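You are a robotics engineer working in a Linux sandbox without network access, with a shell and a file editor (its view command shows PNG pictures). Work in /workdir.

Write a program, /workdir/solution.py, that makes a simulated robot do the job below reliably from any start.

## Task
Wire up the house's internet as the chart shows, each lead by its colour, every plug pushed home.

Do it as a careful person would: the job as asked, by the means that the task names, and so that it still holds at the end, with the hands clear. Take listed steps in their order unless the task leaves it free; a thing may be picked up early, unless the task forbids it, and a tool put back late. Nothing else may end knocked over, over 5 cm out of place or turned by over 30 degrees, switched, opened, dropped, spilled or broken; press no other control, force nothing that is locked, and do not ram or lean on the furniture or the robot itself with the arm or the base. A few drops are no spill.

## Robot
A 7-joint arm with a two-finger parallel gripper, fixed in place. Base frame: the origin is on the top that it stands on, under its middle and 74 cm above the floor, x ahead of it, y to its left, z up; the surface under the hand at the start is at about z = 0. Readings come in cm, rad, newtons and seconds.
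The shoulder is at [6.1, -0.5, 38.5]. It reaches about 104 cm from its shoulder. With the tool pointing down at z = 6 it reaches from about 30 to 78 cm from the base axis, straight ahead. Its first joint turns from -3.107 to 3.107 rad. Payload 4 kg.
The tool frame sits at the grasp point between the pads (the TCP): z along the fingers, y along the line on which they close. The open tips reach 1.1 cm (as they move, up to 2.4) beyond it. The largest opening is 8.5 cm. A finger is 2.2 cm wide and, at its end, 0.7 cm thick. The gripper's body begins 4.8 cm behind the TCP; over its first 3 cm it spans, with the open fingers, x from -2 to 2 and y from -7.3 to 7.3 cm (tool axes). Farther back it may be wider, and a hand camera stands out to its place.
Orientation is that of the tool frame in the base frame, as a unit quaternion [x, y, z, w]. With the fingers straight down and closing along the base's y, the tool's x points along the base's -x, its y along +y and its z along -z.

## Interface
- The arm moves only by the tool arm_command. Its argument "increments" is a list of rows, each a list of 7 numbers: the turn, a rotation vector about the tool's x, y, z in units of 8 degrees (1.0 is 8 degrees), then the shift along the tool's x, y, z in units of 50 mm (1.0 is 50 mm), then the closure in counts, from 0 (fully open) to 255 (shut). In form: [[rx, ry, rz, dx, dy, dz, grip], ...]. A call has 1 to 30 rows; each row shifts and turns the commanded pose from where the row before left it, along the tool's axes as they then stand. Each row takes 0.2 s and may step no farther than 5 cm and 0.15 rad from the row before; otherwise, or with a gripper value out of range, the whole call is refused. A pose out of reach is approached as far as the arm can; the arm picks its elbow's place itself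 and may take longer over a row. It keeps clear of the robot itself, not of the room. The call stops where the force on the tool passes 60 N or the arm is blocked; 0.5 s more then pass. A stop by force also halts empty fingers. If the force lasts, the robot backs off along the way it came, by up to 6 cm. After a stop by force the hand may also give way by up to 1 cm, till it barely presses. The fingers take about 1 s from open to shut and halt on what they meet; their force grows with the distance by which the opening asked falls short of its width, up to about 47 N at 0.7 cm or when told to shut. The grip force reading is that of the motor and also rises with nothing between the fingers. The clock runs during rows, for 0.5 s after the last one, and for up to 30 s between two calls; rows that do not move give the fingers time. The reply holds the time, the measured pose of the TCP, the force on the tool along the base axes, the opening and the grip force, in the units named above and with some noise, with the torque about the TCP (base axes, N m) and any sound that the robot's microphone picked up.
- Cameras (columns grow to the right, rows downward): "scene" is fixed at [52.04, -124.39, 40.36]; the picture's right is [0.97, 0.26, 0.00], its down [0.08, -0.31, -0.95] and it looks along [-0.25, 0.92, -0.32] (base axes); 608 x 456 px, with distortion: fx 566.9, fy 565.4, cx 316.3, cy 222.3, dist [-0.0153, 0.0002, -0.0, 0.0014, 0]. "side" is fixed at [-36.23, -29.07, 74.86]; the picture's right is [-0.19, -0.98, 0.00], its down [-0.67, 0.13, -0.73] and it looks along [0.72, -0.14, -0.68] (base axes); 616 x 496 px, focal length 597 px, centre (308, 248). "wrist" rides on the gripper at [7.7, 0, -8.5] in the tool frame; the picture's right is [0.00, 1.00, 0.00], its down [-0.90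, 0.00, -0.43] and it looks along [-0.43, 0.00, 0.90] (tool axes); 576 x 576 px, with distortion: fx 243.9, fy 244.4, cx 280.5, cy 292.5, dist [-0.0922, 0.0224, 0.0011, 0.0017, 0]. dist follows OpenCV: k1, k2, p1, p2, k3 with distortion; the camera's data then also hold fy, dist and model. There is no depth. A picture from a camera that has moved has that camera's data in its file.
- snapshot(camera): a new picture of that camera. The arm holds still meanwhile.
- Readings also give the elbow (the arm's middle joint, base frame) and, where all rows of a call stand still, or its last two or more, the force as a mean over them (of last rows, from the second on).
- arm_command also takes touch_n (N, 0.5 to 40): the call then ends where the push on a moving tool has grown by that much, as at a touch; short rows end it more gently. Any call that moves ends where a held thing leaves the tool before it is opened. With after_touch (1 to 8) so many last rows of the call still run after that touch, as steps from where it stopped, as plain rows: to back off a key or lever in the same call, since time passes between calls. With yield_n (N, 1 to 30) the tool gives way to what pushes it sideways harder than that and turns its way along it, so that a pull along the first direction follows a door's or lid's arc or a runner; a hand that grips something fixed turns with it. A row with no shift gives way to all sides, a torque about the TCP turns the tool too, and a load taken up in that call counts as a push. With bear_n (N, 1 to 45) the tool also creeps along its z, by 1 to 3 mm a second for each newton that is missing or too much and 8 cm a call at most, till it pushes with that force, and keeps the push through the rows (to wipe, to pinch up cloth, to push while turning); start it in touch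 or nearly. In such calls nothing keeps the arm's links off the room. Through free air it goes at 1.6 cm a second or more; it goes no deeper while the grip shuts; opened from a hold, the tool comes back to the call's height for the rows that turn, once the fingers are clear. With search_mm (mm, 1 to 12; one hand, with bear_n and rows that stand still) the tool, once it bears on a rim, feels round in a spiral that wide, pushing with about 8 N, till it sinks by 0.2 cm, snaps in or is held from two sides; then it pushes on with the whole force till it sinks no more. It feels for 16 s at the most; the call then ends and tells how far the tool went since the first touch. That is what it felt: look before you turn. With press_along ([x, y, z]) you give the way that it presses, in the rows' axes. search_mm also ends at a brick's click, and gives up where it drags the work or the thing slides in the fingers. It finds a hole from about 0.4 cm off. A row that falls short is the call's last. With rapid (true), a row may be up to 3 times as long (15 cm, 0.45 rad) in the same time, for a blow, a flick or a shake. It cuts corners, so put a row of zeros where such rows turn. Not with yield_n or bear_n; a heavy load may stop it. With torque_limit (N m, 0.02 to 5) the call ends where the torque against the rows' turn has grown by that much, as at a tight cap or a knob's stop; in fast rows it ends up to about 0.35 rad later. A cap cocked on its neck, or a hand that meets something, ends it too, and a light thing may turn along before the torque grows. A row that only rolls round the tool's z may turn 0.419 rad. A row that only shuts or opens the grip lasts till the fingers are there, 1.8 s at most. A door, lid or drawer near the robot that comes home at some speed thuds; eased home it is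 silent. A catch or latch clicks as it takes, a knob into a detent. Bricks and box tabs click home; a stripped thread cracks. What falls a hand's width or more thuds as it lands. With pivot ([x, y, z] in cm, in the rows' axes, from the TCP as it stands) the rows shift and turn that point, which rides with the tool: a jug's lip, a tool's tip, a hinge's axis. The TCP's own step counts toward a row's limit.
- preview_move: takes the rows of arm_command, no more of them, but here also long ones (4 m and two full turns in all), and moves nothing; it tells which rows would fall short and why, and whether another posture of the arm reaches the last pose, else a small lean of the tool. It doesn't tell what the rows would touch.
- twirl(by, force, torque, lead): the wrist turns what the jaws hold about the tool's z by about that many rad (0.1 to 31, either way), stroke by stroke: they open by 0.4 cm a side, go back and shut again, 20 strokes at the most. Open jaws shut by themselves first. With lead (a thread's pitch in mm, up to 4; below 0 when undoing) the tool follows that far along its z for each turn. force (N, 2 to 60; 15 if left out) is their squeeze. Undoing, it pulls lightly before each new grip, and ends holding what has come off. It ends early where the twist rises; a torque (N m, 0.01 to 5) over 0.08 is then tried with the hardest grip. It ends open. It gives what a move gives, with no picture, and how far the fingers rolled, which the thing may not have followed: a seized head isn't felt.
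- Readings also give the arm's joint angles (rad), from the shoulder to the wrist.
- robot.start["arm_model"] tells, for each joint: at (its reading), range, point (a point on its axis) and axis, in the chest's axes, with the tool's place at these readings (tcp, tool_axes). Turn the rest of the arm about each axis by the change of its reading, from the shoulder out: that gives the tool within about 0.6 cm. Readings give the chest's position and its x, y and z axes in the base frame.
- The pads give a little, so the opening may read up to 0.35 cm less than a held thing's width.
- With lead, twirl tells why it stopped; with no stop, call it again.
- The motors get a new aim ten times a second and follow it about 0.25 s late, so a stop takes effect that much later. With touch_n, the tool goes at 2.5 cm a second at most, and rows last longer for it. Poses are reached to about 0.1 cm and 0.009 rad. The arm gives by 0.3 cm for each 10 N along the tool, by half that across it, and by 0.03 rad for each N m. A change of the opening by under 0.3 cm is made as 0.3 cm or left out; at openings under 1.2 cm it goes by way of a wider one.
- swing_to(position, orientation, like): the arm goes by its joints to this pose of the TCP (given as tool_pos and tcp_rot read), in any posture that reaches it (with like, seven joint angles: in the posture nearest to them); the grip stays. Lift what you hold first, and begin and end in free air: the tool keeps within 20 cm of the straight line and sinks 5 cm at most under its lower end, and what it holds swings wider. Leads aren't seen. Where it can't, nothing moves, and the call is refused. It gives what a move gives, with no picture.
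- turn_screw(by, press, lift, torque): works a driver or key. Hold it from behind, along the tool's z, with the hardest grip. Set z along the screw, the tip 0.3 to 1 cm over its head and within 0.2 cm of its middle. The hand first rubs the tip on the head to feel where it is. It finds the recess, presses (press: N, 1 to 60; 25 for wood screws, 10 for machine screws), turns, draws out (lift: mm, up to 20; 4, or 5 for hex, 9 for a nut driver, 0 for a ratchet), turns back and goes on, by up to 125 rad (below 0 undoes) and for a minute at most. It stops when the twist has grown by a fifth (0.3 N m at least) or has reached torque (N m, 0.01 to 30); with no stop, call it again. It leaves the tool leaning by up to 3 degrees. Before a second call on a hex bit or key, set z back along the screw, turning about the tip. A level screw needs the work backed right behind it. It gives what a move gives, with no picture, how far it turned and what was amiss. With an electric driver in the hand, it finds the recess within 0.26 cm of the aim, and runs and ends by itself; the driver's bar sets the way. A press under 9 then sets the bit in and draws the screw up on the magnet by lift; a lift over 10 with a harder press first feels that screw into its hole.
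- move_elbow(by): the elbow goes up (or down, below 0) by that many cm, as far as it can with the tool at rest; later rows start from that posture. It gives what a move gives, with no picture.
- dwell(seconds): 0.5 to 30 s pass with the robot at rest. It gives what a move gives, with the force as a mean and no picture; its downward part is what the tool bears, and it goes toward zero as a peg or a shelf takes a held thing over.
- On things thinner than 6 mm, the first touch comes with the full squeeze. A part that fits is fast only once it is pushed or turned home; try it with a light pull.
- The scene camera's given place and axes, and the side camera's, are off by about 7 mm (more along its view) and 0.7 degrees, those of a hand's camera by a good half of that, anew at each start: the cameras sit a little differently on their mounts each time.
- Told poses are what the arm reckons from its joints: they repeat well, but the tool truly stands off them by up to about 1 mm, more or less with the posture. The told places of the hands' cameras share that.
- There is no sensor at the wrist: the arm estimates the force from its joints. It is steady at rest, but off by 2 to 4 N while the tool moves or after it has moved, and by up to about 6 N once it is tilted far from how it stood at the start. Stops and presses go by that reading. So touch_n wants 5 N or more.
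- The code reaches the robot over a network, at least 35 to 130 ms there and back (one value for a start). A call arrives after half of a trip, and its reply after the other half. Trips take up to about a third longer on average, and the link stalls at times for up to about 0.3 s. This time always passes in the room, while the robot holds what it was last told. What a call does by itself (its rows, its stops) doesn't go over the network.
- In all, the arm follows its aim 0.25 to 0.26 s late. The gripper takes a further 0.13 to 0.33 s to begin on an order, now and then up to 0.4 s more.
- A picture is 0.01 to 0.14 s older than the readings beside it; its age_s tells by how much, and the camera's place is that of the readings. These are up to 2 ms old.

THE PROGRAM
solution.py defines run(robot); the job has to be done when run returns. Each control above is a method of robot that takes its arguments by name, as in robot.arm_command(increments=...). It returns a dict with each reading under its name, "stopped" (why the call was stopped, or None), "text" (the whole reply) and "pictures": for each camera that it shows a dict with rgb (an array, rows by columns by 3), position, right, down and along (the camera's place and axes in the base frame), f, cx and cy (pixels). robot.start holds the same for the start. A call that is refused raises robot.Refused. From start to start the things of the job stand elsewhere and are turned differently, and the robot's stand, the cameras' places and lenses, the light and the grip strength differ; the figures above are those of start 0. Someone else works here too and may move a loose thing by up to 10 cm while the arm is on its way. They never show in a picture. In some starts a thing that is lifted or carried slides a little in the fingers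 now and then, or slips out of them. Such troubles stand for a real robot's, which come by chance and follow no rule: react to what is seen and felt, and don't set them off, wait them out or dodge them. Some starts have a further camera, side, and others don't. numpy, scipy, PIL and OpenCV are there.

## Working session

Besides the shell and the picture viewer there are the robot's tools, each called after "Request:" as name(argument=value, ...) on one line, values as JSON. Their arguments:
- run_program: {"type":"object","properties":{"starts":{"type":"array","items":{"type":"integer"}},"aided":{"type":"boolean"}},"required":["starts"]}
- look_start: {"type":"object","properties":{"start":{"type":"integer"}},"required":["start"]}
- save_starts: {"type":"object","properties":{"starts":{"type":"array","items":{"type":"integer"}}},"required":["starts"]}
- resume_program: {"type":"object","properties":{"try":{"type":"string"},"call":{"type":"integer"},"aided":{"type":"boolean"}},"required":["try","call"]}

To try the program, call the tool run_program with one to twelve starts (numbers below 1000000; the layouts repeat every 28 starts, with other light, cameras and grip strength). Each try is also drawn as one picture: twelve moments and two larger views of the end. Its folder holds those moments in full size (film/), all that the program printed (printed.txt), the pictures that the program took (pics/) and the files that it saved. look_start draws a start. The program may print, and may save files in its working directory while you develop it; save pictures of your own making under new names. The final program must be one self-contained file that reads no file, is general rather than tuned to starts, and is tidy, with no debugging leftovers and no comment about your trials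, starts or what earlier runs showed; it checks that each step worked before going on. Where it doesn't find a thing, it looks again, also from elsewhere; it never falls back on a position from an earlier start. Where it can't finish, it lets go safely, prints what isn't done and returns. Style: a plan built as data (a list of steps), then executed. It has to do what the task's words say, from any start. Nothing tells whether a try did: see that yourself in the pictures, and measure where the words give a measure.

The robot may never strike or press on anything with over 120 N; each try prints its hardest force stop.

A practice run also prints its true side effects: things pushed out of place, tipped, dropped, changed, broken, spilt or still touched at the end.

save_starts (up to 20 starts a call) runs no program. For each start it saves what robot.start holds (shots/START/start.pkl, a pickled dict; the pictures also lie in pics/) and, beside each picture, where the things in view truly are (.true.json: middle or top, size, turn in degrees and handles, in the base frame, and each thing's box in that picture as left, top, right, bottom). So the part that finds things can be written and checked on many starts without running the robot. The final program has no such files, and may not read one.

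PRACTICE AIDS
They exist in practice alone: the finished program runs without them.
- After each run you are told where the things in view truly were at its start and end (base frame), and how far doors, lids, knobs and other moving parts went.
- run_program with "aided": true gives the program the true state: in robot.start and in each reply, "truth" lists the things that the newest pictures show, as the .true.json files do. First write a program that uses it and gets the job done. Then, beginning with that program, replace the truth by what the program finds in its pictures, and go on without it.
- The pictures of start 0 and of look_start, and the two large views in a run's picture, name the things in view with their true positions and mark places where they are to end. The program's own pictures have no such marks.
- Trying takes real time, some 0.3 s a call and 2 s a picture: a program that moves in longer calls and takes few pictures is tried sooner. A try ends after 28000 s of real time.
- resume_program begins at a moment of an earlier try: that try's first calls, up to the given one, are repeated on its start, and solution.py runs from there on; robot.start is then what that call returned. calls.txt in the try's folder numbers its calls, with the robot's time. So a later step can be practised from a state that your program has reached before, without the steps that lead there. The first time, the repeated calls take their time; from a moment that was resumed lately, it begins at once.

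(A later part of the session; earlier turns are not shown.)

```bash
cd /workdir; cat src/p7_job.py
```

```text
# ------------------------------------------------------------------ doing the work

CARRY_Z = 7.0                   # of a carried plug: above the plugs and cables in place
CLEAR_Z = 15.0                  # of the TCP: above the devices
SNAG_FORCE = 12.0
PUSH_LIMIT = 52.0
HOME_GAP = 0.22
ATTEMPTS = 8
OVERVIEW_STATIONS = (-24, -11, 2, 15, 28, 40)
# Directions from a plug to the camera, in the site's axes.
CLOSE_DIRECTIONS = [(0.45, -0.55, 1.0), (0.0, 0.0, 1.0), (-0.45, -0.55, 1.0)]


class Electrician:
    """Finds plugs, takes them up and pushes them home."""

    def __init__(self, robot):
        self.robot = robot
        self.arm = Arm(robot)
        self.site = None
        self.seated = {}        # socket: colour
        self.held = None        # the plug's pose in the tool frame
        self.last_seen = {}     # colour: place along the row
        self.overviews = []
        self.tried = []         # grips used on the plug in work
        self.phantoms = []      # places where a plug seemed to be, and was not

    def seated_plugs(self, colour=None):
        return [self.site.seat(socket) for socket, name in self.seated.items() if colour in (None, name)]

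    # -- moving and looking

    def route(self, goal, floor=5.0):
        """Poses that lead to a goal, straight if that is clear and else over the top."""
        start = self.arm.pose
        direct = [drawn_in(pose) for pose in between(start, goal, 3.0)]
        if all(self.site.admits(pose, self.arm.width, 0.1, floor) for pose in direct):
            return [drawn_in(pose) for pose in between(start, goal, 12.0)]
        up, over = (pose.at_height(max(pose.place[2], CLEAR_Z)) for pose in (start, goal))
        half_turn = turn(UP, (self.site.turn_of(goal) - self.site.turn_of(start)) / 2)
        middle = Pose((up.place + over.place) / 2, half_turn @ start.frame)
        return [drawn_in(pose) for pose in (up, *between(up, middle, 12.0), *between(middle, over, 12.0), goal)]

    def travel(self, goal):
        self.arm.move(*self.route(goal))
        self.arm.raise_elbow()

    def sight(self):
        return Sight(self.arm.look(), self.arm.pose, max(self.arm.width, 1.0), self.site)

    def sight_from(self, poses):
        """A picture from the first of these poses that the arm can get to, or None."""
        poses = (pose for pose in poses if within_reach(pose, 0.8) and self.site.admits(pose, 3.0, 0.8, 5.5))
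        for pose in islice(poses, 6):
            if self.arm.can_follow(*self.route(pose)):
                self.travel(pose)
                return self.sight()
        return None

    def overview(self, along, inward=-13.0):
        target = self.site.pose.points([along, inward, 0])
        return self.sight_from(camera_pose(target, self.site.yaw + yaw, 3, roll, 35, 14)
                               for roll in (0, -15, 15, -30, -40) for yaw in (0, -25))

    def close_sights(self, place, directions=CLOSE_DIRECTIONS):
        """Pictures of a place from near, from several directions."""
        poses = [camera_pose(place, self.site.yaw + yaw, pitch, roll, distance, aside)
                 for distance in (19, 22) for yaw in (0, -30, 30, -60) for pitch in (5, 20, 35)
                 for roll in (0, -12, 12, -25, 25, -40) for aside in (5, 18, 30)]
        cameras = np.array([pose.points(CAMERA) for pose in poses]) - place
        effort = (np.linalg.norm(cameras, axis=1)
                  + [angle_between(pose.frame, hand_frame(self.site.yaw, 5)) / 8 for pose in poses])
        sights = []
        for direction in unit(np.array(directions)) @ self.site.pose.frame.T:
            cost = effort + np.degrees(np.arccos(np.clip(unit(cameras) @ direction, -1, 1)))
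            for sight in sights:
                cost += 200 * (unit(cameras) @ unit(sight.view.place - place) > np.cos(np.radians(20)))
            sights += filter(None, [self.sight_from(poses[i] for i in np.argsort(cost) if cost[i] < 150)])
        return sights

    # -- finding plugs

    def spot(self, colour, count):
        """The loose plugs of a colour, roughly; it looks from more places till it has them all."""
        stations = sorted(OVERVIEW_STATIONS, key=lambda along: abs(along - self.last_seen.get(colour, 0)))
        self.overviews, found = [], []
        for along, inward in [(along, inward) for inward in (-13, -26) for along in stations]:
            self.overviews += filter(None, [self.overview(along, inward)])
            if len(self.overviews) >= 2:
                found = [(score, plug) for score, plug in
                         spot_plugs(self.overviews, self.site, colour, self.seated_plugs())
                         if all(np.linalg.norm(plug.place - place) > 2.0 for place in self.phantoms)]
                enough = 0.7 if len(self.overviews) < 5 else 0.62
                if sum(score > enough for score, _ in found) >= count:
                    break
        log("  spotted", len(self.overviews), [(round(s, 2), np.round(self.site.pose.local(p.place)[:2]).tolist()) for s, p in found[:count + 1]])  # DEV
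        if not found:
            raise Trouble("no loose plug is to be seen")
        return [plug for _, plug in found[:count]]

    def examine(self, colour, rough):
        """A plug's exact pose, how wide it is across as it lies, and the clutter round it."""
        sights = self.close_sights(rough.place)
        nearest = sorted(self.overviews, key=lambda sight: np.linalg.norm(sight.view.place - rough.place))
        sights += nearest[:3 - len(sights)]
        slack = (2.0, 2.0, 1.0, 25, 15, 30)
        plug, share = fit_plug(sights, colour, rough, slack)
        if share < 0.75:
            others = [rough @ Pose(np.zeros(3), level_frame(180)), rough.shifted(1.5 * UP)]
            plug, share = max([(plug, share), *(fit_plug(sights, colour, guess, slack) for guess in others)],
                              key=lambda fit: fit[1])
        if share < 0.6:
            log("  phantom", share)  # DEV
            self.phantoms.append(rough.place)
            raise Trouble("the plug is not where it was seen")
        plug = sharpen_plug(sights, colour, plug, (0.4, 0.4, 0.4, 12, 6, 4))
        clutter = Clutter(sights, colour, plug, self.seated_plugs())
        yaw, pitch, roll = Rotation.from_matrix(plug.frame).as_euler("ZYX", degrees=True)
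        note("examine", colour=colour, place=plug.place, frame=plug.frame, n=len(sights))  # DEV
        log("  plug", self.site.pose.local(plug.place), np.round([wrap(yaw - self.site.yaw), pitch, roll]), "q", share, vs_truth(self, colour, plug))  # DEV
        span = PLUG_WIDTH + PLUG_HEIGHT * np.sin(np.radians(np.clip(abs(roll) - 6, 0, 22)))
        if plug.place[2] < PLUG_HEIGHT / 2 + 0.12 and abs(pitch) < 2.5:
            return Pose(np.r_[plug.place[:2], PLUG_HEIGHT / 2], level_frame(yaw)), span, clutter
        return Pose(plug.place, level_frame(yaw) @ turn([0, 1, 0], pitch)), span, clutter

    # -- taking a plug

    def fits_socket(self, grip, socket):
        seat = self.site.seat(socket)
        return grip.inserts and all(self.site.admits(plug @ grip.hand, grip.width + 0.6) for plug in
                                    (seat, seat.shifted(3.5 * UP - 2.0 * seat.frame[:, 0])))

    def slides(self, plug, clutter):
        """Low moves that get a plug out from under other cables, with their costs."""
        cover = clutter.over(plug)
        options = [(3.0 * cover, np.zeros(3))]
        if cover > 0.08:
            for slide in [reach * heading(yaw) for reach in (2.0, 3.5, 5.0, 7.0) for yaw in range(0, 360, 30)]:
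                if self.site.pose.local(plug.shifted(slide).points(NOSE_SHAPE))[:, 1].max() < -0.5:
                    options.append((0.1 + 0.04 * np.linalg.norm(slide) + 3.0 * clutter.over(plug.shifted(slide))
                                    + 0.5 * clutter.over(plug.shifted(1.3 * slide)), slide + 0.2 * UP))
        log("  cover", cover) if cover > 0.02 else None  # DEV
        return sorted(options, key=lambda option: option[0])[:20]

    def choose_grip(self, plug, span, clutter, socket):
        """The best grip on a plug as it lies, and the low move to make before it is lifted."""
        grips = []
        for grip in GRIPS + cable_grips(plug, clutter.cable):
            hand = plug @ grip.hand
            if self.site.admits(hand, grip.opening) and (grip.part != "body" or grip.opening > span + 0.35):
                cost = (grip.cost + 4.0 * clutter.against(hand, grip) + 1.6 * (not self.fits_socket(grip, socket))
                        + 1.5 * (self.site.pose.local(hand.place)[1] > -0.5)
                        + sum(0.5 * (earlier is grip) + 0.25 * (earlier.part == grip.part) for earlier in self.tried))
                grips.append((cost, grip))
        slides, options = self.slides(plug, clutter), []
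        for cost, grip in sorted(grips, key=lambda option: option[0])[:25]:
            hand = plug @ grip.hand
            for extra, slide in [(0.0, np.zeros(3))] if grip.part == "cable" else slides:
                if slide.any():
                    if not self.site.admits(hand.shifted(slide), grip.opening):
                        continue
                    extra += 0.8 * max(clutter.against(hand.shifted(share * slide), grip) for share in (0.35, 0.7, 1))
                options.append((cost + extra, grip, slide))
        refused = []
        for cost, grip, slide in sorted(options, key=lambda option: option[0]):
            if grip not in refused and len(refused) < 12:
                hand = plug @ grip.hand
                way = self.route(drawn_in(hand.shifted(-5.5 * hand.frame[:, 2]))) + [hand]
                if self.fits_socket(grip, socket):
                    way += self.carry_route(hand, self.site.seat(socket) @ grip.hand)
                if self.arm.can_follow(*way):
                    log("  grip", GRIPS.index(grip) if grip in GRIPS else np.round(grip.hand.place[:2], 1), grip.part, "serves" if self.fits_socket(grip, socket) else "SHIFT", "cost", cost, "way", clutter.against(hand, grip), "slide %s" % np.round(slide @ self.site.pose.frame, 1)[:2] if slide.any() else "", "refused %d" % len(refused) if refused else "")  # DEV
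                    return grip, slide
                refused.append(grip)
        raise Trouble("the plug lies out of the hand's reach")

    def take(self, colour, plug, grip):
        """Close the fingers on a lead, after a last look that it still lies there."""
        arm, hand = self.arm, plug @ grip.hand
        above = drawn_in(hand.shifted(-5.5 * hand.frame[:, 2]))
        arm.grip = grip_for(grip.opening)
        self.travel(above)
        arm.move(above, within=0.08)
        if grip.part != "cable":
            found, share = fit_plug([self.sight()], colour, plug, (1.0, 1.0, 0.01, 1, 1, 10))
            if share < 0.45 or np.linalg.norm(found.place - plug.place) > 0.6:
                log("  moved?", share, plug.local(found.place))  # DEV
                raise Trouble("the plug has been moved")
        arm.aim = arm.pose
        if not arm.steer(hand, step=0.5, touch_n=10) and np.linalg.norm(arm.pose.place - hand.place) > 0.35:
            raise Trouble("the fingers met something on their way down")
        arm.set_jaws(SHUT)
        log("  took", arm.width) if abs(arm.width - grip.width) > 0.06 else None  # DEV
        if arm.width < 0.2:
            raise Trouble("the fingers closed on nothing")
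        if arm.width > max(grip.width, PLUG_WIDTH * (grip.part == "nose")) + 0.15:
            raise Trouble("the fingers closed on more than the plug")
        self.held = arm.pose.inverse() @ plug
        if grip.part == "body":
            self.held = Pose(self.held.place * [1, 0, 1], grip.hand.frame.T)

    def carry_route(self, start, goal):
        """Up, back from the devices, across, and forward to above a goal."""
        lift = max(start.place[2], goal.place[2] + CARRY_Z - SOCKET_Z)
        inward = self.site.pose.frame[:, 1]

        def backed(hand):
            return hand.at_height(lift).shifted(-max(0.0, self.site.pose.local(hand.place)[1] + 7.0) * inward)

        over = goal.at_height(lift).shifted(-2.0 * inward)
        return [drawn_in(pose) for pose in (backed(start), *between(backed(start), backed(over), 8.0), over)]

    def carry(self, *goals, within=0.5):
        width = self.arm.width
        self.arm.move(*goals, step=1.5, within=within, touch_n=SNAG_FORCE)
        if self.arm.width < width - 0.3:
            raise Trouble("the plug slipped out of the fingers")

    def let_go(self):
        """Open the fingers a little and draw them off."""
        arm = self.arm
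        arm.steer(arm.pose, step=1.0)
        arm.set_jaws(grip_for(max(arm.width + 0.7, 1.6)))
        self.held = None
        away = arm.pose.shifted(-2.5 * arm.pose.frame[:, 2])
        arm.move(drawn_in(away), drawn_in(away.at_height(max(away.place[2], 11.0))), step=1.5, within=1.0)

    # -- moving a plug to a better place

    def crowding(self, colour, spots):
        """For poses of a plug on the table, a cost for what lies round it and for nearness to the devices."""
        patch = lattice(np.arange(-4, 2.6, 0.4), np.arange(-2.6, 2.7, 0.4), [0.0])
        points = np.array([spot.points(patch) for spot in spots])
        maps = [(sight, np.clip(sight.others(colour) + sight.colour["grey"] * (colour != "grey") + sight.fingers, 0, 1))
                for sight in self.overviews]
        busy = np.max([np.min([sight.at(image, points + z * UP, 0.3) for sight, image in maps], axis=0)
                       for z in (-0.4, 0.3, 1.0, 1.7, 2.4)], axis=0)
        inward = self.site.pose.local([spot.place for spot in spots])[:, 1]
        return 12 * busy.mean(axis=1) + 0.15 * np.clip(inward + 11, 0, None) + 0.15 * np.clip(-21 - inward, 0, None)

    def is_handy(self, spot, socket):
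        """Whether a plug that lies so can be taken with a grip that pushes it in."""
        return any(within_reach(spot @ grip.hand, 2.0) and self.site.admits(spot @ grip.hand, grip.opening, 0.5)
                   and self.fits_socket(grip, socket) for grip in GRIPS if grip.inserts)

    def lower(self, hand):
        """Let what is held down till it rests, and let go."""
        self.arm.aim = self.arm.pose
        self.arm.steer(drawn_in(hand), step=0.5, touch_n=7)
        self.let_go()

    def put_down(self, colour, socket, roll=0.0):
        """Lay the held plug on a free place near by, facing the devices; roll turns it about its length."""
        site, plug, grip = self.site, self.arm.pose @ self.held, self.held.inverse()
        middle = site.pose.local(plug.place)[0]
        spots = [Pose(site.pose.points([middle + step, inward, PLUG_HEIGHT / 2]), level_frame(site.yaw + yaw))
                 for step, inward, yaw in lattice(np.arange(-24, 24.1, 1.5), np.arange(-21, -7, 1.5), (-25, 0, 25))]
        costs = self.crowding(colour, spots) + [
            0.05 * np.linalg.norm(spot.place - plug.place) + angle_between(spot.frame, plug.frame) / 200
            + 0.01 * np.linalg.norm(spot.place - site.seat(socket).place)
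            + sum(0.2 * max(0, np.linalg.norm(spot.place - other.place) - 24) for other in self.seated_plugs(colour))
            for spot in spots]
        for spot in (spots[i] for i in np.argsort(costs)):
            hand = spot @ Pose(np.zeros(3), turn([1, 0, 0], roll)) @ grip
            hand = hand.shifted(max(0.1, 0.1 - hand.points(hand_outline(self.arm.width + 0.7))[:, 2].min()) * UP)
            if within_reach(hand, 1.0) and site.admits(hand, 2.4, 0.5) and self.is_handy(spot, socket):
                log("  spot", site.pose.local(spot.place)[:2], round(wrap(yaw_of(spot.frame[:, 0]) - site.yaw)))  # DEV
                self.carry(*self.carry_route(self.arm.pose, hand.shifted(2.0 * site.pose.frame[:, 1] + 2.5 * UP)))
                self.lower(hand)
                return
        raise Trouble("there is no free place for the plug")

    def tug(self, colour, socket):
        """Draw a plug to a better place by its cable, which the fingers hold."""
        hand, plug = self.arm.pose, self.arm.pose @ self.held
        rope = (hand.place - plug.place) * [1, 1, 0]
        length = np.linalg.norm(rope)
        ways = [reach * heading(yaw_of(rope) + bend) for reach in (5, 8, 11, 14) for bend in range(-100, 101, 20)]
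        ways = [way for way in ways if self.site.admits(hand.shifted(way), 2.0, 2.0)]
        if not ways:
            raise Trouble("there is no room to draw the plug out")
        spots = []
        for way in ways:
            trail = rope
            for _ in range(20):
                trail = length * unit(trail + way / 20)
            spots.append(Pose(plug.place + rope + way - trail, level_frame(yaw_of(-trail))).at_height(PLUG_HEIGHT / 2))
        costs = self.crowding(colour, spots) + [
            0.03 * np.linalg.norm(way) + 0.3 * max(0, 5 - np.linalg.norm(spot.place - plug.place))
            + 1.5 * (not self.is_handy(spot, socket))
            + 0.2 * max(0, -27 - self.site.pose.local(hand.place + way)[1])
            + sum(0.3 * max(0, np.linalg.norm(hand.place + way - other.place) + length - 38)
                  for other in self.seated_plugs(colour))
            for way, spot in zip(ways, spots)]
        goal = hand.shifted(ways[np.argmin(costs)])
        log("  tug", (goal.place - hand.place) @ self.site.pose.frame, "to", self.site.pose.local(spots[np.argmin(costs)].place))  # DEV
        lift = max(hand.place[2], TIP + 3.0)
        self.carry(*(drawn_in(pose.at_height(lift)) for pose in (hand, goal)))
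        self.lower(goal.at_height(TIP + 0.8))

    def recover(self, colour, socket):
        """After trouble: put down what is held, and lift the hand clear."""
        arm = self.arm
        arm.steer(arm.pose, step=1.0)
        if self.held is None or arm.width < 0.2:
            self.let_go()
            return
        back = np.clip(self.site.pose.local((arm.pose @ self.held).place)[1] + 4.0, 0, 3.0)
        arm.steer(drawn_in(arm.pose.shifted(-back * self.site.pose.frame[:, 1])), step=0.5, touch_n=30)
        try:
            self.put_down(colour, socket)
        except Trouble:
            self.lower(arm.pose.shifted((0.5 - arm.pose.points(hand_outline(2.4))[:, 2].min()) * UP))

    # -- pushing a plug home

    def push(self, touch, inward):
        """Push straight on, step by step; whether the plug snapped home."""
        arm = self.arm
        while True:
            arm.steer(arm.aim.shifted(0.6 * inward), step=0.2)
            depth, force = (arm.pose.place - touch.place) @ inward, -arm.force @ inward
            trace("push", (arm.pose.place - touch.place) @ self.site.pose.frame, arm.force @ self.site.pose.frame, arm.width)  # DEV
            if "snap" in arm.text:
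                return True
            if arm.stopped or force > PUSH_LIMIT or depth > 2.0 or (force > 18 and depth < 0.55):
                log("  push ended", depth, force)  # DEV
                return False

    def feel_in(self, touch, inward):
        """Feel round for the socket's mouth; whether the plug snapped home."""
        arm = self.arm
        arm.steer(arm.pose.shifted(-0.5 * inward), step=0.5)
        arm.read(self.robot.arm_command(increments=[[0, 0, 0, 0, 0, 0, SHUT]] * 3, bear_n=20, search_mm=4,
                                        press_along=(inward @ arm.pose.frame).tolist()))
        arm.aim = arm.pose
        depth = (arm.pose.place - touch.place) @ inward
        log("  felt", (arm.pose.place - touch.place) @ self.site.pose.frame)  # DEV
        return "snap" in arm.text or (0.45 < depth < 2.0 and self.push(touch, inward))

    def aim_at(self, colour, seat, grip):
        """The hand's pose that has the held plug home, allowing for how the picture shows it held."""
        plug = self.arm.pose @ self.held
        pivot = np.array([max(plug.local(self.arm.pose.points([0, 0, TIP]))[0], -1.9), 0, 0.1])
        found = fit_held(self.sight(), colour, plug, pivot)
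        dev_held(self, colour, plug, found)  # DEV
        if found is None or angle_between(found.frame, plug.frame) > 14:
            raise Trouble("the plug has turned in the fingers")
        nose = np.array([NOSE_END, 0, 0])
        sag = plug.local(found.points(nose)) - nose
        hand = seat @ self.held.inverse()
        if abs(sag[2]) < 0.15 and angle_between(found.frame, plug.frame) < 5:
            return hand
        self.held = self.arm.pose.inverse() @ found
        for hand in (seat @ self.held.inverse(), hand.shifted(-seat.frame @ sag)):
            if self.site.admits(hand, grip.width + 0.6, 0.05):
                return hand
        raise Trouble("the plug has slid in the fingers")

    def insert(self, colour, socket, grip):
        arm, seat = self.arm, self.site.seat(socket)
        inward = seat.frame[:, 0]
        self.carry(*self.carry_route(arm.pose, seat @ self.held.inverse()), within=0.1)
        arm.raise_elbow()
        touch = self.aim_at(colour, seat, grip).shifted((BODY_FRONT - NOSE_END) * inward)
        self.carry(touch.shifted(-0.6 * inward), within=0.04)
        arm.steer(touch.shifted(0.4 * inward), step=0.2)
        if not (self.push(touch, inward) or self.feel_in(touch, inward)):
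            gap = seat_gap([self.sight()], colour, seat)
            log("  no snap, gap", gap)  # DEV
            if gap is None or gap > 0.7:
                raise Trouble("the plug does not go in")
        self.seated[socket] = colour
        self.let_go()

    def press_home(self, colour, socket, gap):
        """Take hold of a plug that stands out of its socket, and push it in."""
        seat = self.site.seat(socket)
        inward, plug = seat.frame[:, 0], seat.shifted(-gap * seat.frame[:, 0])
        grips = [grip for grip in GRIPS if grip.opening < 2.5 and self.fits_socket(grip, socket)]
        self.take(colour, plug, min(grips, key=lambda grip: grip.cost))
        self.arm.aim = self.arm.pose
        self.push(self.arm.pose.shifted((gap + BODY_FRONT - NOSE_END) * inward), inward)
        self.let_go()

    # -- the steps of the plan

    def survey(self):
        self.site = survey(self.robot, self.arm)
        note("site", **fr_state(self.site, self.arm))  # DEV
        self.arm.grip = grip_for(2.7)
        sights = list(filter(None, (self.overview(along) for along in (28, 6, -16))))
        for colour in COLOURS:
            places = [plug.place for _, plug in spot_plugs(sights, self.site, colour, [])[:2]]
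            if places:
                self.last_seen[colour] = self.site.pose.local(np.mean(places, axis=0))[0]

    def pick_end(self, plugs, sockets):
        """Which loose plug goes to which socket next: uncrossed, and the longer way first."""
        def along(pose):
            return self.site.pose.local(pose.place)[0]

        pairs = zip(sorted(plugs, key=along), sorted(sockets, key=lambda socket: along(self.site.seat(socket))))
        return sorted(pairs, key=lambda pair: -abs(along(pair[0]) - along(self.site.seat(pair[1]))))

    def work_on(self, colour, rough, socket):
        """Put a plug in its socket, or else move it to where that can be done."""
        plug, span, clutter = self.examine(colour, rough)
        grip, slide = self.choose_grip(plug, span, clutter, socket)
        self.tried.append(grip)
        self.take(colour, plug, grip)
        if slide.any():
            self.carry(self.arm.pose.shifted(slide))
        if grip.part == "cable" or self.arm.width < CABLE_WIDTH + 0.1:
            self.tug(colour, socket)
        elif grip.part == "body" and abs(self.arm.width - PLUG_HEIGHT) < 0.08:
            self.put_down(colour, socket, roll=50 * (-1) ** len(self.tried))
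        elif abs(self.arm.width - grip.width) < 0.1 and self.fits_socket(grip, socket):
            self.insert(colour, socket, grip)
        else:
            self.put_down(colour, socket)

    def connect(self, colour, *sockets):
        """Plug a lead into both of its sockets."""
        attempts, self.tried, self.phantoms = 0, [], []
        while attempts < ATTEMPTS and (empty := [socket for socket in sockets if socket not in self.seated]):
            socket = empty[0]
            try:
                log(colour, "t", round(self.robot.last["t"]), "snap", len(_REC["snaps"]), "call", self.robot.n)  # DEV
                ends = self.pick_end(self.spot(colour, len(empty)), empty)
                rough, socket = ends[attempts // 2 % len(ends)]
                log("  for", socket)  # DEV
                self.last_seen[colour] = self.site.pose.local(rough.place)[0]
                self.work_on(colour, rough, socket)
            except Trouble as trouble:
                print(f"{colour} lead: {trouble}")
                log("  TROUBLE", str(trouble)[:110], self.site.pose.local(self.arm.pose.place).round(1))  # DEV
                self.recover(colour, socket)
            attempts += 1
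            if socket in self.seated:
                attempts, self.tried, self.phantoms = 0, [], []
                self.last_seen[colour] = np.mean([self.last_seen[colour], *(
                    self.site.pose.local(self.site.seat(other).place)[0] for other in sockets)])

    def inspect(self):
        """Look at every plug that should be in, and press home those that stand out; whether all were home."""
        sights, sound = [], True
        for socket, colour in sorted(self.seated.items(), key=lambda item: self.site.pose.local(self.site.seat(item[0]).place)[0]):
            seat = self.site.seat(socket)
            if not sights or np.linalg.norm(seat.place - looked_at) > 6.0:
                looked_at = seat.place + 3.0 * self.site.pose.frame[:, 0]
                sights = self.close_sights(looked_at, CLOSE_DIRECTIONS[::2])
            gap = seat_gap(sights, colour, seat)
            note("gap", colour=colour, socket=socket, n=len(sights))  # DEV
            log("  inspect", colour, socket[1], gap, vs_truth(self, colour, seat))  # DEV
            if gap is None:
                del self.seated[socket]
            elif gap > HOME_GAP:
                self.press_home(colour, socket, gap)
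            sound = sound and gap is not None and gap <= HOME_GAP
        return sound
```

```bash
cd /workdir; cat src/p5_leads.py; cat dev_head.py body.py
```

```text
# ------------------------------------------------------------------ seeing the leads

# Tints as log(red / green) and log(blue / green) beside the table's wood.  Each is a line
# through its looks in glare, in plain light, in the table's glow and at a blurred edge.
TINTS = {"wood": [(-0.11, 0.19), (0.03, -0.07), (-0.15, -0.02)],
         "grey": [(-0.28, 0.50), (-0.24, 0.41)],
         "blue": [(-0.45, 0.72), (-0.80, 1.05)],
         "green": [(-0.55, 0.12), (-1.00, -0.08), (-0.60, -0.40), (-0.60, -0.05)],
         "red": [(0.45, 0.35), (0.90, 0.25), (0.65, 0.00)],
         "yellow": [(-0.20, -0.38), (-0.05, -1.20), (0.02, -0.65)]}
COLOURS = [name for name in TINTS if name != "wood"]


def block(rear, front, width, height):
    return np.array([(x, y * width / 2, z * height / 2)
                     for x in (rear, front) for y in (-1, 1) for z in (-1, 1)])


def ring(x, width):
    angles = np.radians(np.arange(0, 360, 30))
    return np.c_[np.full(12, x), width / 2 * np.cos(angles), width / 2 * np.sin(angles)]


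BODY_SHAPE = block(BODY_REAR, BODY_FRONT, PLUG_WIDTH - 0.06, PLUG_HEIGHT - 0.06)
NOSE_SHAPE = block(BODY_FRONT, NOSE_END, 1.17, 0.8)
BOOT_SHAPE = np.r_[ring(BODY_REAR, BOOT_WIDTH + 0.05), ring(BOOT_END, 0.66)]
STAND_SHAPE = np.array([(x, y, z) for x in (-14, 16) for y in (-13, 25) for z in (0, 10)], float)
STUB_SHAPE = np.r_[ring(BOOT_END, CABLE_WIDTH), ring(BOOT_END - 1.0, CABLE_WIDTH)]


def tint_of(view):
    red, green, blue = cv2.split(np.log(cv2.GaussianBlur(view.rgb.astype(np.float32), (0, 0), 0.6) + 6))
    return np.dstack([red - green, blue - green]), np.exp(np.maximum(red, green))


def distance_to_line(points, line):
    line, distances = np.array(line, np.float32), []
    for start, span in zip(line, np.diff(line, axis=0)):
        share = np.clip((points - start) @ span / (span @ span), 0, 1)
        distances.append(np.linalg.norm(points - start - share[..., None] * span, axis=-1))
    return np.min(distances, axis=0)


def hull_mask(view, points):
    mask = np.zeros(view.rgb.shape[:2], np.uint8)
    ahead = points[(points - view.place) @ view.axes[:, 2] > 1.0]
    if len(ahead) > 2:
        cv2.fillConvexPoly(mask, cv2.convexHull(view.project(ahead).round().astype(np.int32)), 1)
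    return mask > 0


def finger_shapes(opening):
    """Convex pieces of the two fingers, in the tool frame."""
    outline = hand_outline(opening)
    pieces = []
    for side in (-1, 1):
        own = outline[(outline[:, 1] * side > 0) & (np.abs(outline[:, 0]) < 2)]
        pad = np.array([(x, side * opening / 2, z) for x in (-1.1, 1.1) for z in (TIP, -2.0)])
        pieces.append(np.r_[own, pad])
    return pieces


class Sight:
    """A hand's picture sorted by colour."""

    def __init__(self, view, hand, opening, site):
        self.view = view
        tint, light = tint_of(view)
        if site.wood is None:
            table = site.pose.points(plane_grid(0, heading(0), heading(90), range(-25, 40), range(-25, -2)))
            site.wood = np.nanmedian(view.sample(np.dstack([tint, light]), table, np.nan), axis=(0, 1))
        tint = tint - site.wood[:2]
        nearest = np.argmin([distance_to_line(tint, line) for line in TINTS.values()], axis=0)
        masks = {name: nearest == i for i, name in enumerate(TINTS)}
        fingers = np.any([hull_mask(view, hand.points(piece)) for piece in finger_shapes(opening)], axis=0)
        devices = np.any([hull_mask(view, shape) for shape in site.device_shapes()], axis=0)
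        rim = ndimage.binary_dilation(masks["blue"], iterations=2)
        pale = devices | hull_mask(view, STAND_SHAPE) | (cv2.blur(view.rgb[..., 1], (3, 3)) > 238)
        masks["grey"] &= ~rim & ~pale & (light > 0.17 * site.wood[2])

        def soft(mask):
            return cv2.GaussianBlur(mask.astype(np.float32), (0, 0), 0.7)

        self.colour = {name: soft(masks[name] & ~fingers) for name in COLOURS}
        self.fingers, self.devices, self.pale = soft(fingers), soft(devices), soft(pale)

    def others(self, colour):
        """Where the other bright leads show."""
        return np.clip(sum(self.colour[name] for name in COLOURS if name not in (colour, "grey")), 0, 1)

    def hidden(self, colour):
        """Where something else may lie over a lead of this colour, or look like it."""
        return np.clip(self.others(colour) + self.fingers + (self.pale if colour == "grey" else 0), 0, 1)

    def at(self, image, points, outside=0.0):
        points = np.asarray(points)
        flat = points.reshape(-1, 3)
        padded = np.resize(flat, (-(-len(flat) // 256), 256, 3))
        return self.view.sample(image, padded, outside).ravel()[:len(flat)].reshape(points.shape[:-1])


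def plug_pattern(yaw, cell):
    """Weights on a patch of the table: positive where a plug with its cable shows, negative round it."""
    steps = np.arange(-round(5 / cell), round(5 / cell) + 1) * cell
    x, y, _ = np.moveaxis(plane_grid(0, heading(0), heading(90), steps, steps) @ level_frame(yaw), -1, 0)

    def share(rear, front, inner, outer):
        area = (x > rear) & (x < front) & (np.abs(y) >= inner) & (np.abs(y) < outer)
        return area / area.sum()

    pattern = (0.55 * share(BODY_REAR + 0.1, BODY_FRONT - 0.1, 0.3, 0.75)
               + 0.15 * share(BOOT_END, BODY_FRONT, 0, 0.3) + 0.3 * share(-4.4, BOOT_END, 0, 0.25)
               - 0.5 * share(-1.5, 2.5, 1.3, 2.0) - 0.4 * share(-3.6, -2.0, 0.7, 1.3)
               - 0.3 * share(2.9, 4.0, 0, 0.8))
    return pattern.astype(np.float32)


def spot_plugs(sights, site, colour, seated):
    """Loose plugs of one colour on the table, the likeliest first: (score, pose)."""
    cell = 0.2
    along, inward = np.arange(-50, 75, cell), np.arange(-42, 9, cell)
    grid = site.pose.points(plane_grid(0.85 * UP, heading(0), heading(90), along, inward))
    shown, weight = 0.0, 1e-3
    for sight in sights:
        hidden = np.maximum(sight.hidden(colour), sight.devices)
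        for plug in seated:
            hidden = np.maximum(hidden, hull_mask(sight.view, plug.points(block(-3.0, NOSE_END, 2.2, 2.0))))
        trust = (1 - sight.view.sample(hidden, grid, 1.0)) / np.linalg.norm(grid - sight.view.place, axis=2) ** 3
        shown = shown + 3e4 * trust * sight.view.sample(sight.colour[colour], grid)
        weight = weight + 3e4 * trust
    shown = (shown / weight).astype(np.float32)
    yaws = np.arange(0, 360, 10)
    scores = np.array([cv2.filter2D(shown, -1, plug_pattern(yaw, cell)) for yaw in yaws])
    best, found = scores.max(axis=0), []
    best[site.clearance(grid) < 0.5] = 0
    while len(found) < 4 and best.max() > 0.3:
        row, column = np.unravel_index(best.argmax(), best.shape)
        frame = site.pose.frame @ level_frame(yaws[scores[:, row, column].argmax()])
        plug = Pose(np.r_[grid[row, column, :2], PLUG_HEIGHT / 2], frame)
        found.append((float(best[row, column]), plug))
        x, y, _ = np.moveaxis(plug.local(grid), -1, 0)
        best[(np.abs(x) < 3.5) & (np.abs(y) < 1.5)] = 0
    return found


def depth_inside(view, shape, pixels):
    """How many pixels deep these pixels lie in the outline of a convex shape."""
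    corners = view.project(shape)
    corners = corners[cv2.convexHull(corners.astype(np.float32), returnPoints=False)[:, 0]]
    edges = np.roll(corners, -1, axis=0) - corners
    normals = np.c_[-edges[:, 1], edges[:, 0]] / (np.linalg.norm(edges, axis=1, keepdims=True) + 1e-9)
    return (pixels @ normals.T - (corners * normals).sum(axis=1)).min(axis=1)


def fit_plug(sights, colour, guess, slack):
    """The plug's pose whose outline fits the pictures, and the share of its body that shows there.

    slack tells how far it may be from the guess along and about its own axes.
    """
    slack = np.asarray(slack, float)

    def pose_of(x):
        return guess @ Pose(x[:3], Rotation.from_rotvec(np.radians(x[3:6])).as_matrix())

    def patches_round(plug, margin):
        patches = []
        for sight in sights:
            around = plug.points(block(BOOT_END - 0.9, NOSE_END + margin, 1.6 + 2 * margin, 1.4 + margin))
            rows, columns = np.nonzero(hull_mask(sight.view, around))
            own = sight.colour[colour][rows, columns]
            metal = np.maximum(own, sight.colour["grey"][rows, columns])
            patches.append((sight.view, np.c_[columns, rows], own, metal, 1 - sight.hidden(colour)[rows, columns],
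                            1 - sight.pale[rows, columns]))
        return patches

    def layers(view, plug, pixels, swell, blur):
        return [0.5 + 0.5 * np.tanh((depth_inside(view, plug.points(shape), pixels) + swell) / blur)
                for shape in (BODY_SHAPE, BOOT_SHAPE, STUB_SHAPE, NOSE_SHAPE)]

    def errors(x, patches, blur):
        plug, parts = pose_of(x), [2 * x[:6] / slack, [2 * x[6] / 0.4]]
        for view, pixels, own, metal, known, plain in patches:
            body, boot, stub, nose = layers(view, plug, pixels, x[6], blur)
            painted = np.maximum(np.maximum(body, boot), stub)
            nose = nose * (1 - painted)
            parts.append(known * (painted - own) * (1 - nose if colour == "grey" else 1))
            parts.append(0.4 * known * plain * (painted + nose - metal))
        return np.concatenate(parts)

    x = np.zeros(7)
    for margin, blur in ((1.2, 3.0), (0.6, 1.0)):
        patches = patches_round(pose_of(x), margin)
        x = least_squares(errors, x, args=(patches, blur), x_scale=[0.1] * 3 + [2.0] * 3 + [0.5],
                          ftol=1e-4, max_nfev=25).x
    plug, shared, either = pose_of(x), 0.0, 1e-6
    for view, pixels, own, _, known, _ in patches:
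        body, boot, stub, nose = layers(view, plug, pixels, x[6], 1.0)
        painted = np.maximum(np.maximum(body, boot), stub)
        known = known * (1 - nose * (1 - painted))
        shared += (known * np.minimum(painted, own)).sum()
        either += (known * np.maximum(painted, own)).sum()
    return plug, shared / either


def top_edges():
    """The edges round the upper face of the body and of the nose, in halves."""
    def halves(*corners):
        return [(start + (end - start) * a, start + (end - start) * b)
                for start, end in zip(np.array(corners), np.array(corners[1:]))
                for a, b in ((0.1, 0.5), (0.5, 0.9))]

    y, z = PLUG_WIDTH / 2 - 0.04, PLUG_HEIGHT / 2 - 0.03
    rear, front = BODY_REAR + 0.04, BODY_FRONT - 0.03
    body = halves((rear, y, z), (front, y, z), (front, -y, z), (rear, -y, z), (rear, y, z))
    nose = halves((1.7, 0.57, 0.38), (2.5, 0.57, 0.38), (2.5, -0.57, 0.38), (1.7, -0.57, 0.38))
    return np.array(body + nose)


def sharpen_plug(sights, colour, guess, slack):
    """Refine a plug's pose on the sharp edges of its upper faces."""
    edges, slack = top_edges(), np.asarray(slack, float)
    steps = np.arange(-5, 5.01, 0.25)
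    layers = [(sight, np.sqrt(sight.view.rgb.astype(np.float32)), sight.others(colour)) for sight in sights]

    def pose_of(x):
        return guess @ Pose(x[:3], Rotation.from_rotvec(np.radians(x[3:6])).as_matrix())

    def edge_marks(sight, image, covered, plug, spread):
        ends = sight.view.project(plug.points(edges))
        normals = unit(ends[:, 1] - ends[:, 0])[:, ::-1] * [1, -1]
        line = ends[:, :1] + (ends[:, 1:] - ends[:, :1]) * np.linspace(0, 1, 8)[:, None]
        grid = (line[:, :, None] + steps[:, None] * normals[:, None, None]).astype(np.float32)
        grid = grid.reshape(-1, len(steps), 2)
        profiles = cv2.remap(image, grid, None, cv2.INTER_CUBIC).reshape(len(edges), 8, len(steps), 3)
        slope = ndimage.gaussian_filter1d(profiles.mean(axis=1), 2.0, axis=1, order=1)
        strength = np.linalg.norm(slope, axis=2) * 4
        best = np.argmax(strength * np.exp(-0.5 * (steps / spread) ** 2), axis=1)
        for _ in range(4):
            near = np.clip(best[:, None] + [-1, 0, 1], 0, len(steps) - 1)
            best = near[np.arange(len(edges)), np.take_along_axis(strength, near, 1).argmax(axis=1)]
        weights = np.clip(strength[np.arange(len(edges)), best] / 0.8, 0, 1)
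        weights *= 1 - sight.at(covered, plug.points(edges.mean(axis=1)), 1.0)
        return sight.view, ends.mean(axis=1) + steps[best, None] * normals, normals, weights

    def errors(x, marks):
        middles = pose_of(x).points(edges.mean(axis=1))
        return np.concatenate([0.3 * x / slack, *[
            weights * ((view.project(middles) - pixels) * normals).sum(axis=1)
            for view, pixels, normals, weights in marks]])

    x = np.zeros(6)
    for spread in (2.5, 1.5, 1.0):
        marks = [edge_marks(*layer, pose_of(x), spread) for layer in layers]
        x = least_squares(errors, x, args=(marks,), loss="cauchy", f_scale=0.5, x_scale=slack).x
    return pose_of(x)


def top_fit(sight, colour, plug, shifts, turns):
    """How well the edges and colour of a plug's top fit a picture, for many small moves of it."""
    image = cv2.GaussianBlur(np.sqrt(sight.view.rgb.astype(np.float32)), (0, 0), 0.7)
    way = unit(np.diff(sight.view.project(plug.points([[0, 0, 0], [1, 0, 0]])), axis=0)[0])
    slope = np.linalg.norm(cv2.Sobel(image, -1, 1, 0, scale=way[0] / 8)
                           + cv2.Sobel(image, -1, 0, 1, scale=way[1] / 8), axis=2)

    def mean_at(values, xs, z):
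        local = np.array([(x, y, z) for x in xs for y in (-0.3, -0.1, 0.1, 0.3)])
        return sight.at(values, plug.points(local @ turns.transpose(0, 2, 1) + shifts[:, None])).mean(axis=1)

    top = PLUG_HEIGHT / 2 - 0.03
    rear, front, nose = (np.tanh(mean_at(slope, [x], z) / 0.6) for x, z in
                         ((BODY_REAR + 0.04, top), (BODY_FRONT - 0.03, top), (NOSE_END - 0.03, 0.38)))
    own = np.maximum(sight.colour[colour], sight.pale) if colour == "grey" else sight.colour[colour]
    shown = mean_at(own, np.linspace(BODY_REAR, BODY_FRONT - 0.2, 6), top)
    beyond = 0.0 if colour == "grey" else mean_at(own, [BODY_FRONT + 0.2, BODY_FRONT + 0.4], top)
    return rear + front + 2 * shown - beyond, nose, shown


def fit_held(sight, colour, plug, pivot):
    """The pose of a plug that may have slid or tipped between the pads, or None if it does not show."""
    forward, up, pitch = (grid.ravel() for grid in np.meshgrid(
        np.linspace(-0.3, 0.3, 5), np.linspace(-1.0, 0.5, 51), np.linspace(-45, 45, 61)))
    turns = Rotation.from_euler("y", pitch[:, None], degrees=True).as_matrix()
    shifts = np.c_[forward, 0 * forward, up] + pivot - turns @ pivot
    body, nose, shown = top_fit(sight, colour, plug, shifts, turns)
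    doubt = np.log1p((forward / 0.1) ** 2 + (up / 0.25) ** 2 + (pitch / 5) ** 2)
    best = np.argmax(body + 0.6 * nose - 0.15 * doubt)
    return plug @ Pose(shifts[best], turns[best]) if shown[best] > 0.45 else None


def seat_gap(sights, colour, seat):
    """How far a plug stands out from being home in its socket, or None if it is not there."""
    gaps = np.arange(-0.1, 1.3, 0.04)
    fits = [top_fit(sight, colour, seat, np.outer(gaps, [-1, 0, 0]), np.eye(3)[None])[0] for sight in sights]
    gap = gaps[np.argmax(np.mean(fits, axis=0) - 0.1 * np.abs(gaps))]
    spine = seat.points([(x - gap, 0, 0.2) for x in np.linspace(BOOT_END - 0.5, BODY_FRONT - 0.5, 20)])
    own = np.array([sight.at(sight.colour[colour], spine) for sight in sights])
    known = 1 - np.array([sight.at(sight.hidden(colour), spine, 1.0) for sight in sights])
    return float(gap) if (own * known).sum() > 0.6 * known.sum() else None


def trace_cable(sights, colour, plug, length=16.0, step=0.5):
    """Points along a plug's cable from its boot on, as far as the pictures show it."""
    images = [(sight, np.maximum(cv2.GaussianBlur(sight.colour[colour], (0, 0), 1.2),
                                 0.45 * sight.hidden(colour))) for sight in sights]
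    bends = np.array([(side, up) for side in np.linspace(-0.24, 0.24, 7) for up in (-0.1, 0.0, 0.1)])
    paths, ways = plug.points([[[BOOT_END, 0, 0]]]), -plug.frame[None, :, 0]
    totals, marks = np.zeros(1), np.zeros((1, 0))
    for _ in range(round(length / step)):
        sides = unit(np.cross(UP, ways))
        onward = unit(ways[:, None] + bends[:, :1] * sides[:, None] + bends[:, 1:] * UP).reshape(-1, 3)
        parent = np.repeat(np.arange(len(ways)), len(bends))
        ends = paths[parent, -1] + step * onward
        ends[:, 2] = np.maximum(ends[:, 2], CABLE_WIDTH / 2)
        onward = unit(ends - paths[parent, -1])
        shown = np.mean([sight.at(image, ends, 0.45) for sight, image in images], axis=0)
        scores = totals[parent] + shown - 2.5 * np.sum((onward - ways[parent]) ** 2, axis=1)
        order = np.argsort(-scores)
        _, distinct = np.unique(np.c_[ends * 8, onward * 8][order].round(), axis=0, return_index=True)
        kept = order[np.sort(distinct)[:120]]
        paths = np.concatenate([paths[parent[kept]], ends[kept, None]], axis=1)
        ways, totals, marks = onward[kept], scores[kept], np.c_[marks[parent[kept]], shown[kept]]
    return paths[0, :np.argmax(np.cumsum(np.r_[0, marks[0] - 0.55])) + 1]


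# ---- development harness
import pickle as _pk, time as _tm
_LOG = open('log.txt', 'w'); _REC = {'snaps': [], 'notes': [], 'calls': [], 'trace': []}
def _fmt(a): return ' '.join(str(np.round(x, 2).tolist()) if isinstance(x, (np.ndarray, float, np.floating)) else str(x) for x in a)
def log(*a):
    _LOG.write(_fmt(a) + '\n'); _LOG.flush()
def trace(*a): _REC['trace'].append((len(_REC['snaps']), _fmt(a)))
def note(kind, **kw):
    _REC['notes'].append(dict(kind=kind, snap=len(_REC['snaps']), **kw))
_KEYS = ('t','tool_pos','tcp_rot','force','mean force','wrist_torque','width','finger_force','joint angles','elbow','chest position','chest axes',"joints allow a turn about the tool's z of",'stops so far')
class Spy:
    def __init__(s, r, drop_side=False):
        s._r = r; s.start = dict(r.start); s.Refused = r.Refused; s.truth = r.start.get('truth'); s.n = 0; s.last = r.start; s.seen = set()
        if drop_side: s.start['pictures'] = {k: v for k, v in r.start['pictures'].items() if k != 'side'}
    def __getattr__(s, name):
        f = getattr(s._r, name)
        def g(**kw):
            s.n += 1
            rep = f(**kw)
            if name == 'snapshot':
                s.truth = rep.get('truth')
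                _REC['snaps'].append(dict(call=s.n, truth=s.truth, cam=kw['camera'], tool=(s.last['tool_pos'], s.last['tcp_rot']), width=s.last['width'], pic={k: v for k, v in rep['pictures'][kw['camera']].items() if k != 'rgb'}))
            elif name != 'preview_move':
                s.last = rep
                _REC['calls'].append((s.n, name, rep['t'], rep['tool_pos'], rep['tcp_rot'], rep['force'], rep['width'], rep['joint angles'], rep['elbow'], rep['stopped']))
                ex = []
                for l in rep['text'].split('\n'):
                    if l.split(':')[0] in _KEYS or (('hardest' in l or 'leant' in l) and l in s.seen): continue
                    s.seen.add(l); ex.append(l.replace('the force on the tool changed by as much as was asked', 'touch').split('; the commanded')[0][:130])
                if ex: log('    [%d %s]' % (s.n, name[:4]), ' | '.join(ex))
            elif 'would fall short' in rep: _REC['trace'].append((len(_REC['snaps']), 'preview ' + rep[:300]))
            return rep
        return g
def dump(): _pk.dump(_REC, open('rec.pkl', 'wb'))
def fr_state(site, arm): return dict(fronts={k: (f.foot, f.yaw) for k, f in site.fronts.items()}, mount=arm.mount)

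def vs_truth(job, colour, plug):
    ts = [t for t in (job.robot.truth or []) if t['name'] == colour + ' plug']
    if not ts: return ''
    t = min(ts, key=lambda t: np.linalg.norm(t['centre'] - plug.place))
    d = plug.local(t['centre']) - [0.06, 0, 0]; dy = (t['yaw'] + 90 - yaw_of(plug.frame[:, 0]) + 90) % 180 - 90
    if np.abs(d).max() < 0.15 and abs(dy) < 3.5: return 'ok'
    return 'TRUE d=%s yaw%+.0f tilt%d' % (np.round(d, 2).tolist(), dy, t['tilt'])
def dev_held(job, colour, plug, found):
    note('held', colour=colour, tag='over', place=plug.place, frame=plug.frame)
    if found is None: log('  held NOT SEEN', vs_truth(job, colour, plug)); return
    a = angle_between(found.frame, plug.frame); d = plug.local(found.place); v = vs_truth(job, colour, found)
    if a > 4 or np.abs(d).max() > 0.14 or v not in ('ok', ''): log('  held', d, round(a), v)
WIRING = [("grey", ("router", "4"), ("rooms", "106")), ("blue", ("router", "1"), ("rooms", "102")),
          ("red", ("router", "3"), ("rooms", "101")), ("green", ("router", "2"), ("rooms", "104")),
          ("yellow", ("modem", "LAN"), ("router", "WAN"))]
def run(robot):
    robot = Spy(robot)
    job = Electrician(robot)
    try:
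        job.survey()
        for _ in range(2):
            for w in WIRING: job.connect(*w); dump()
            if job.inspect() and len(job.seated) == 10: break
        job.overview(5)
    except Trouble as e:
        log('FATAL', e)
    except Exception:
        import traceback; log('FATAL', traceback.format_exc())
    log('END seated', len(job.seated), 't', robot.last['t'], 'snaps', len(_REC['snaps']))
    dump()
```

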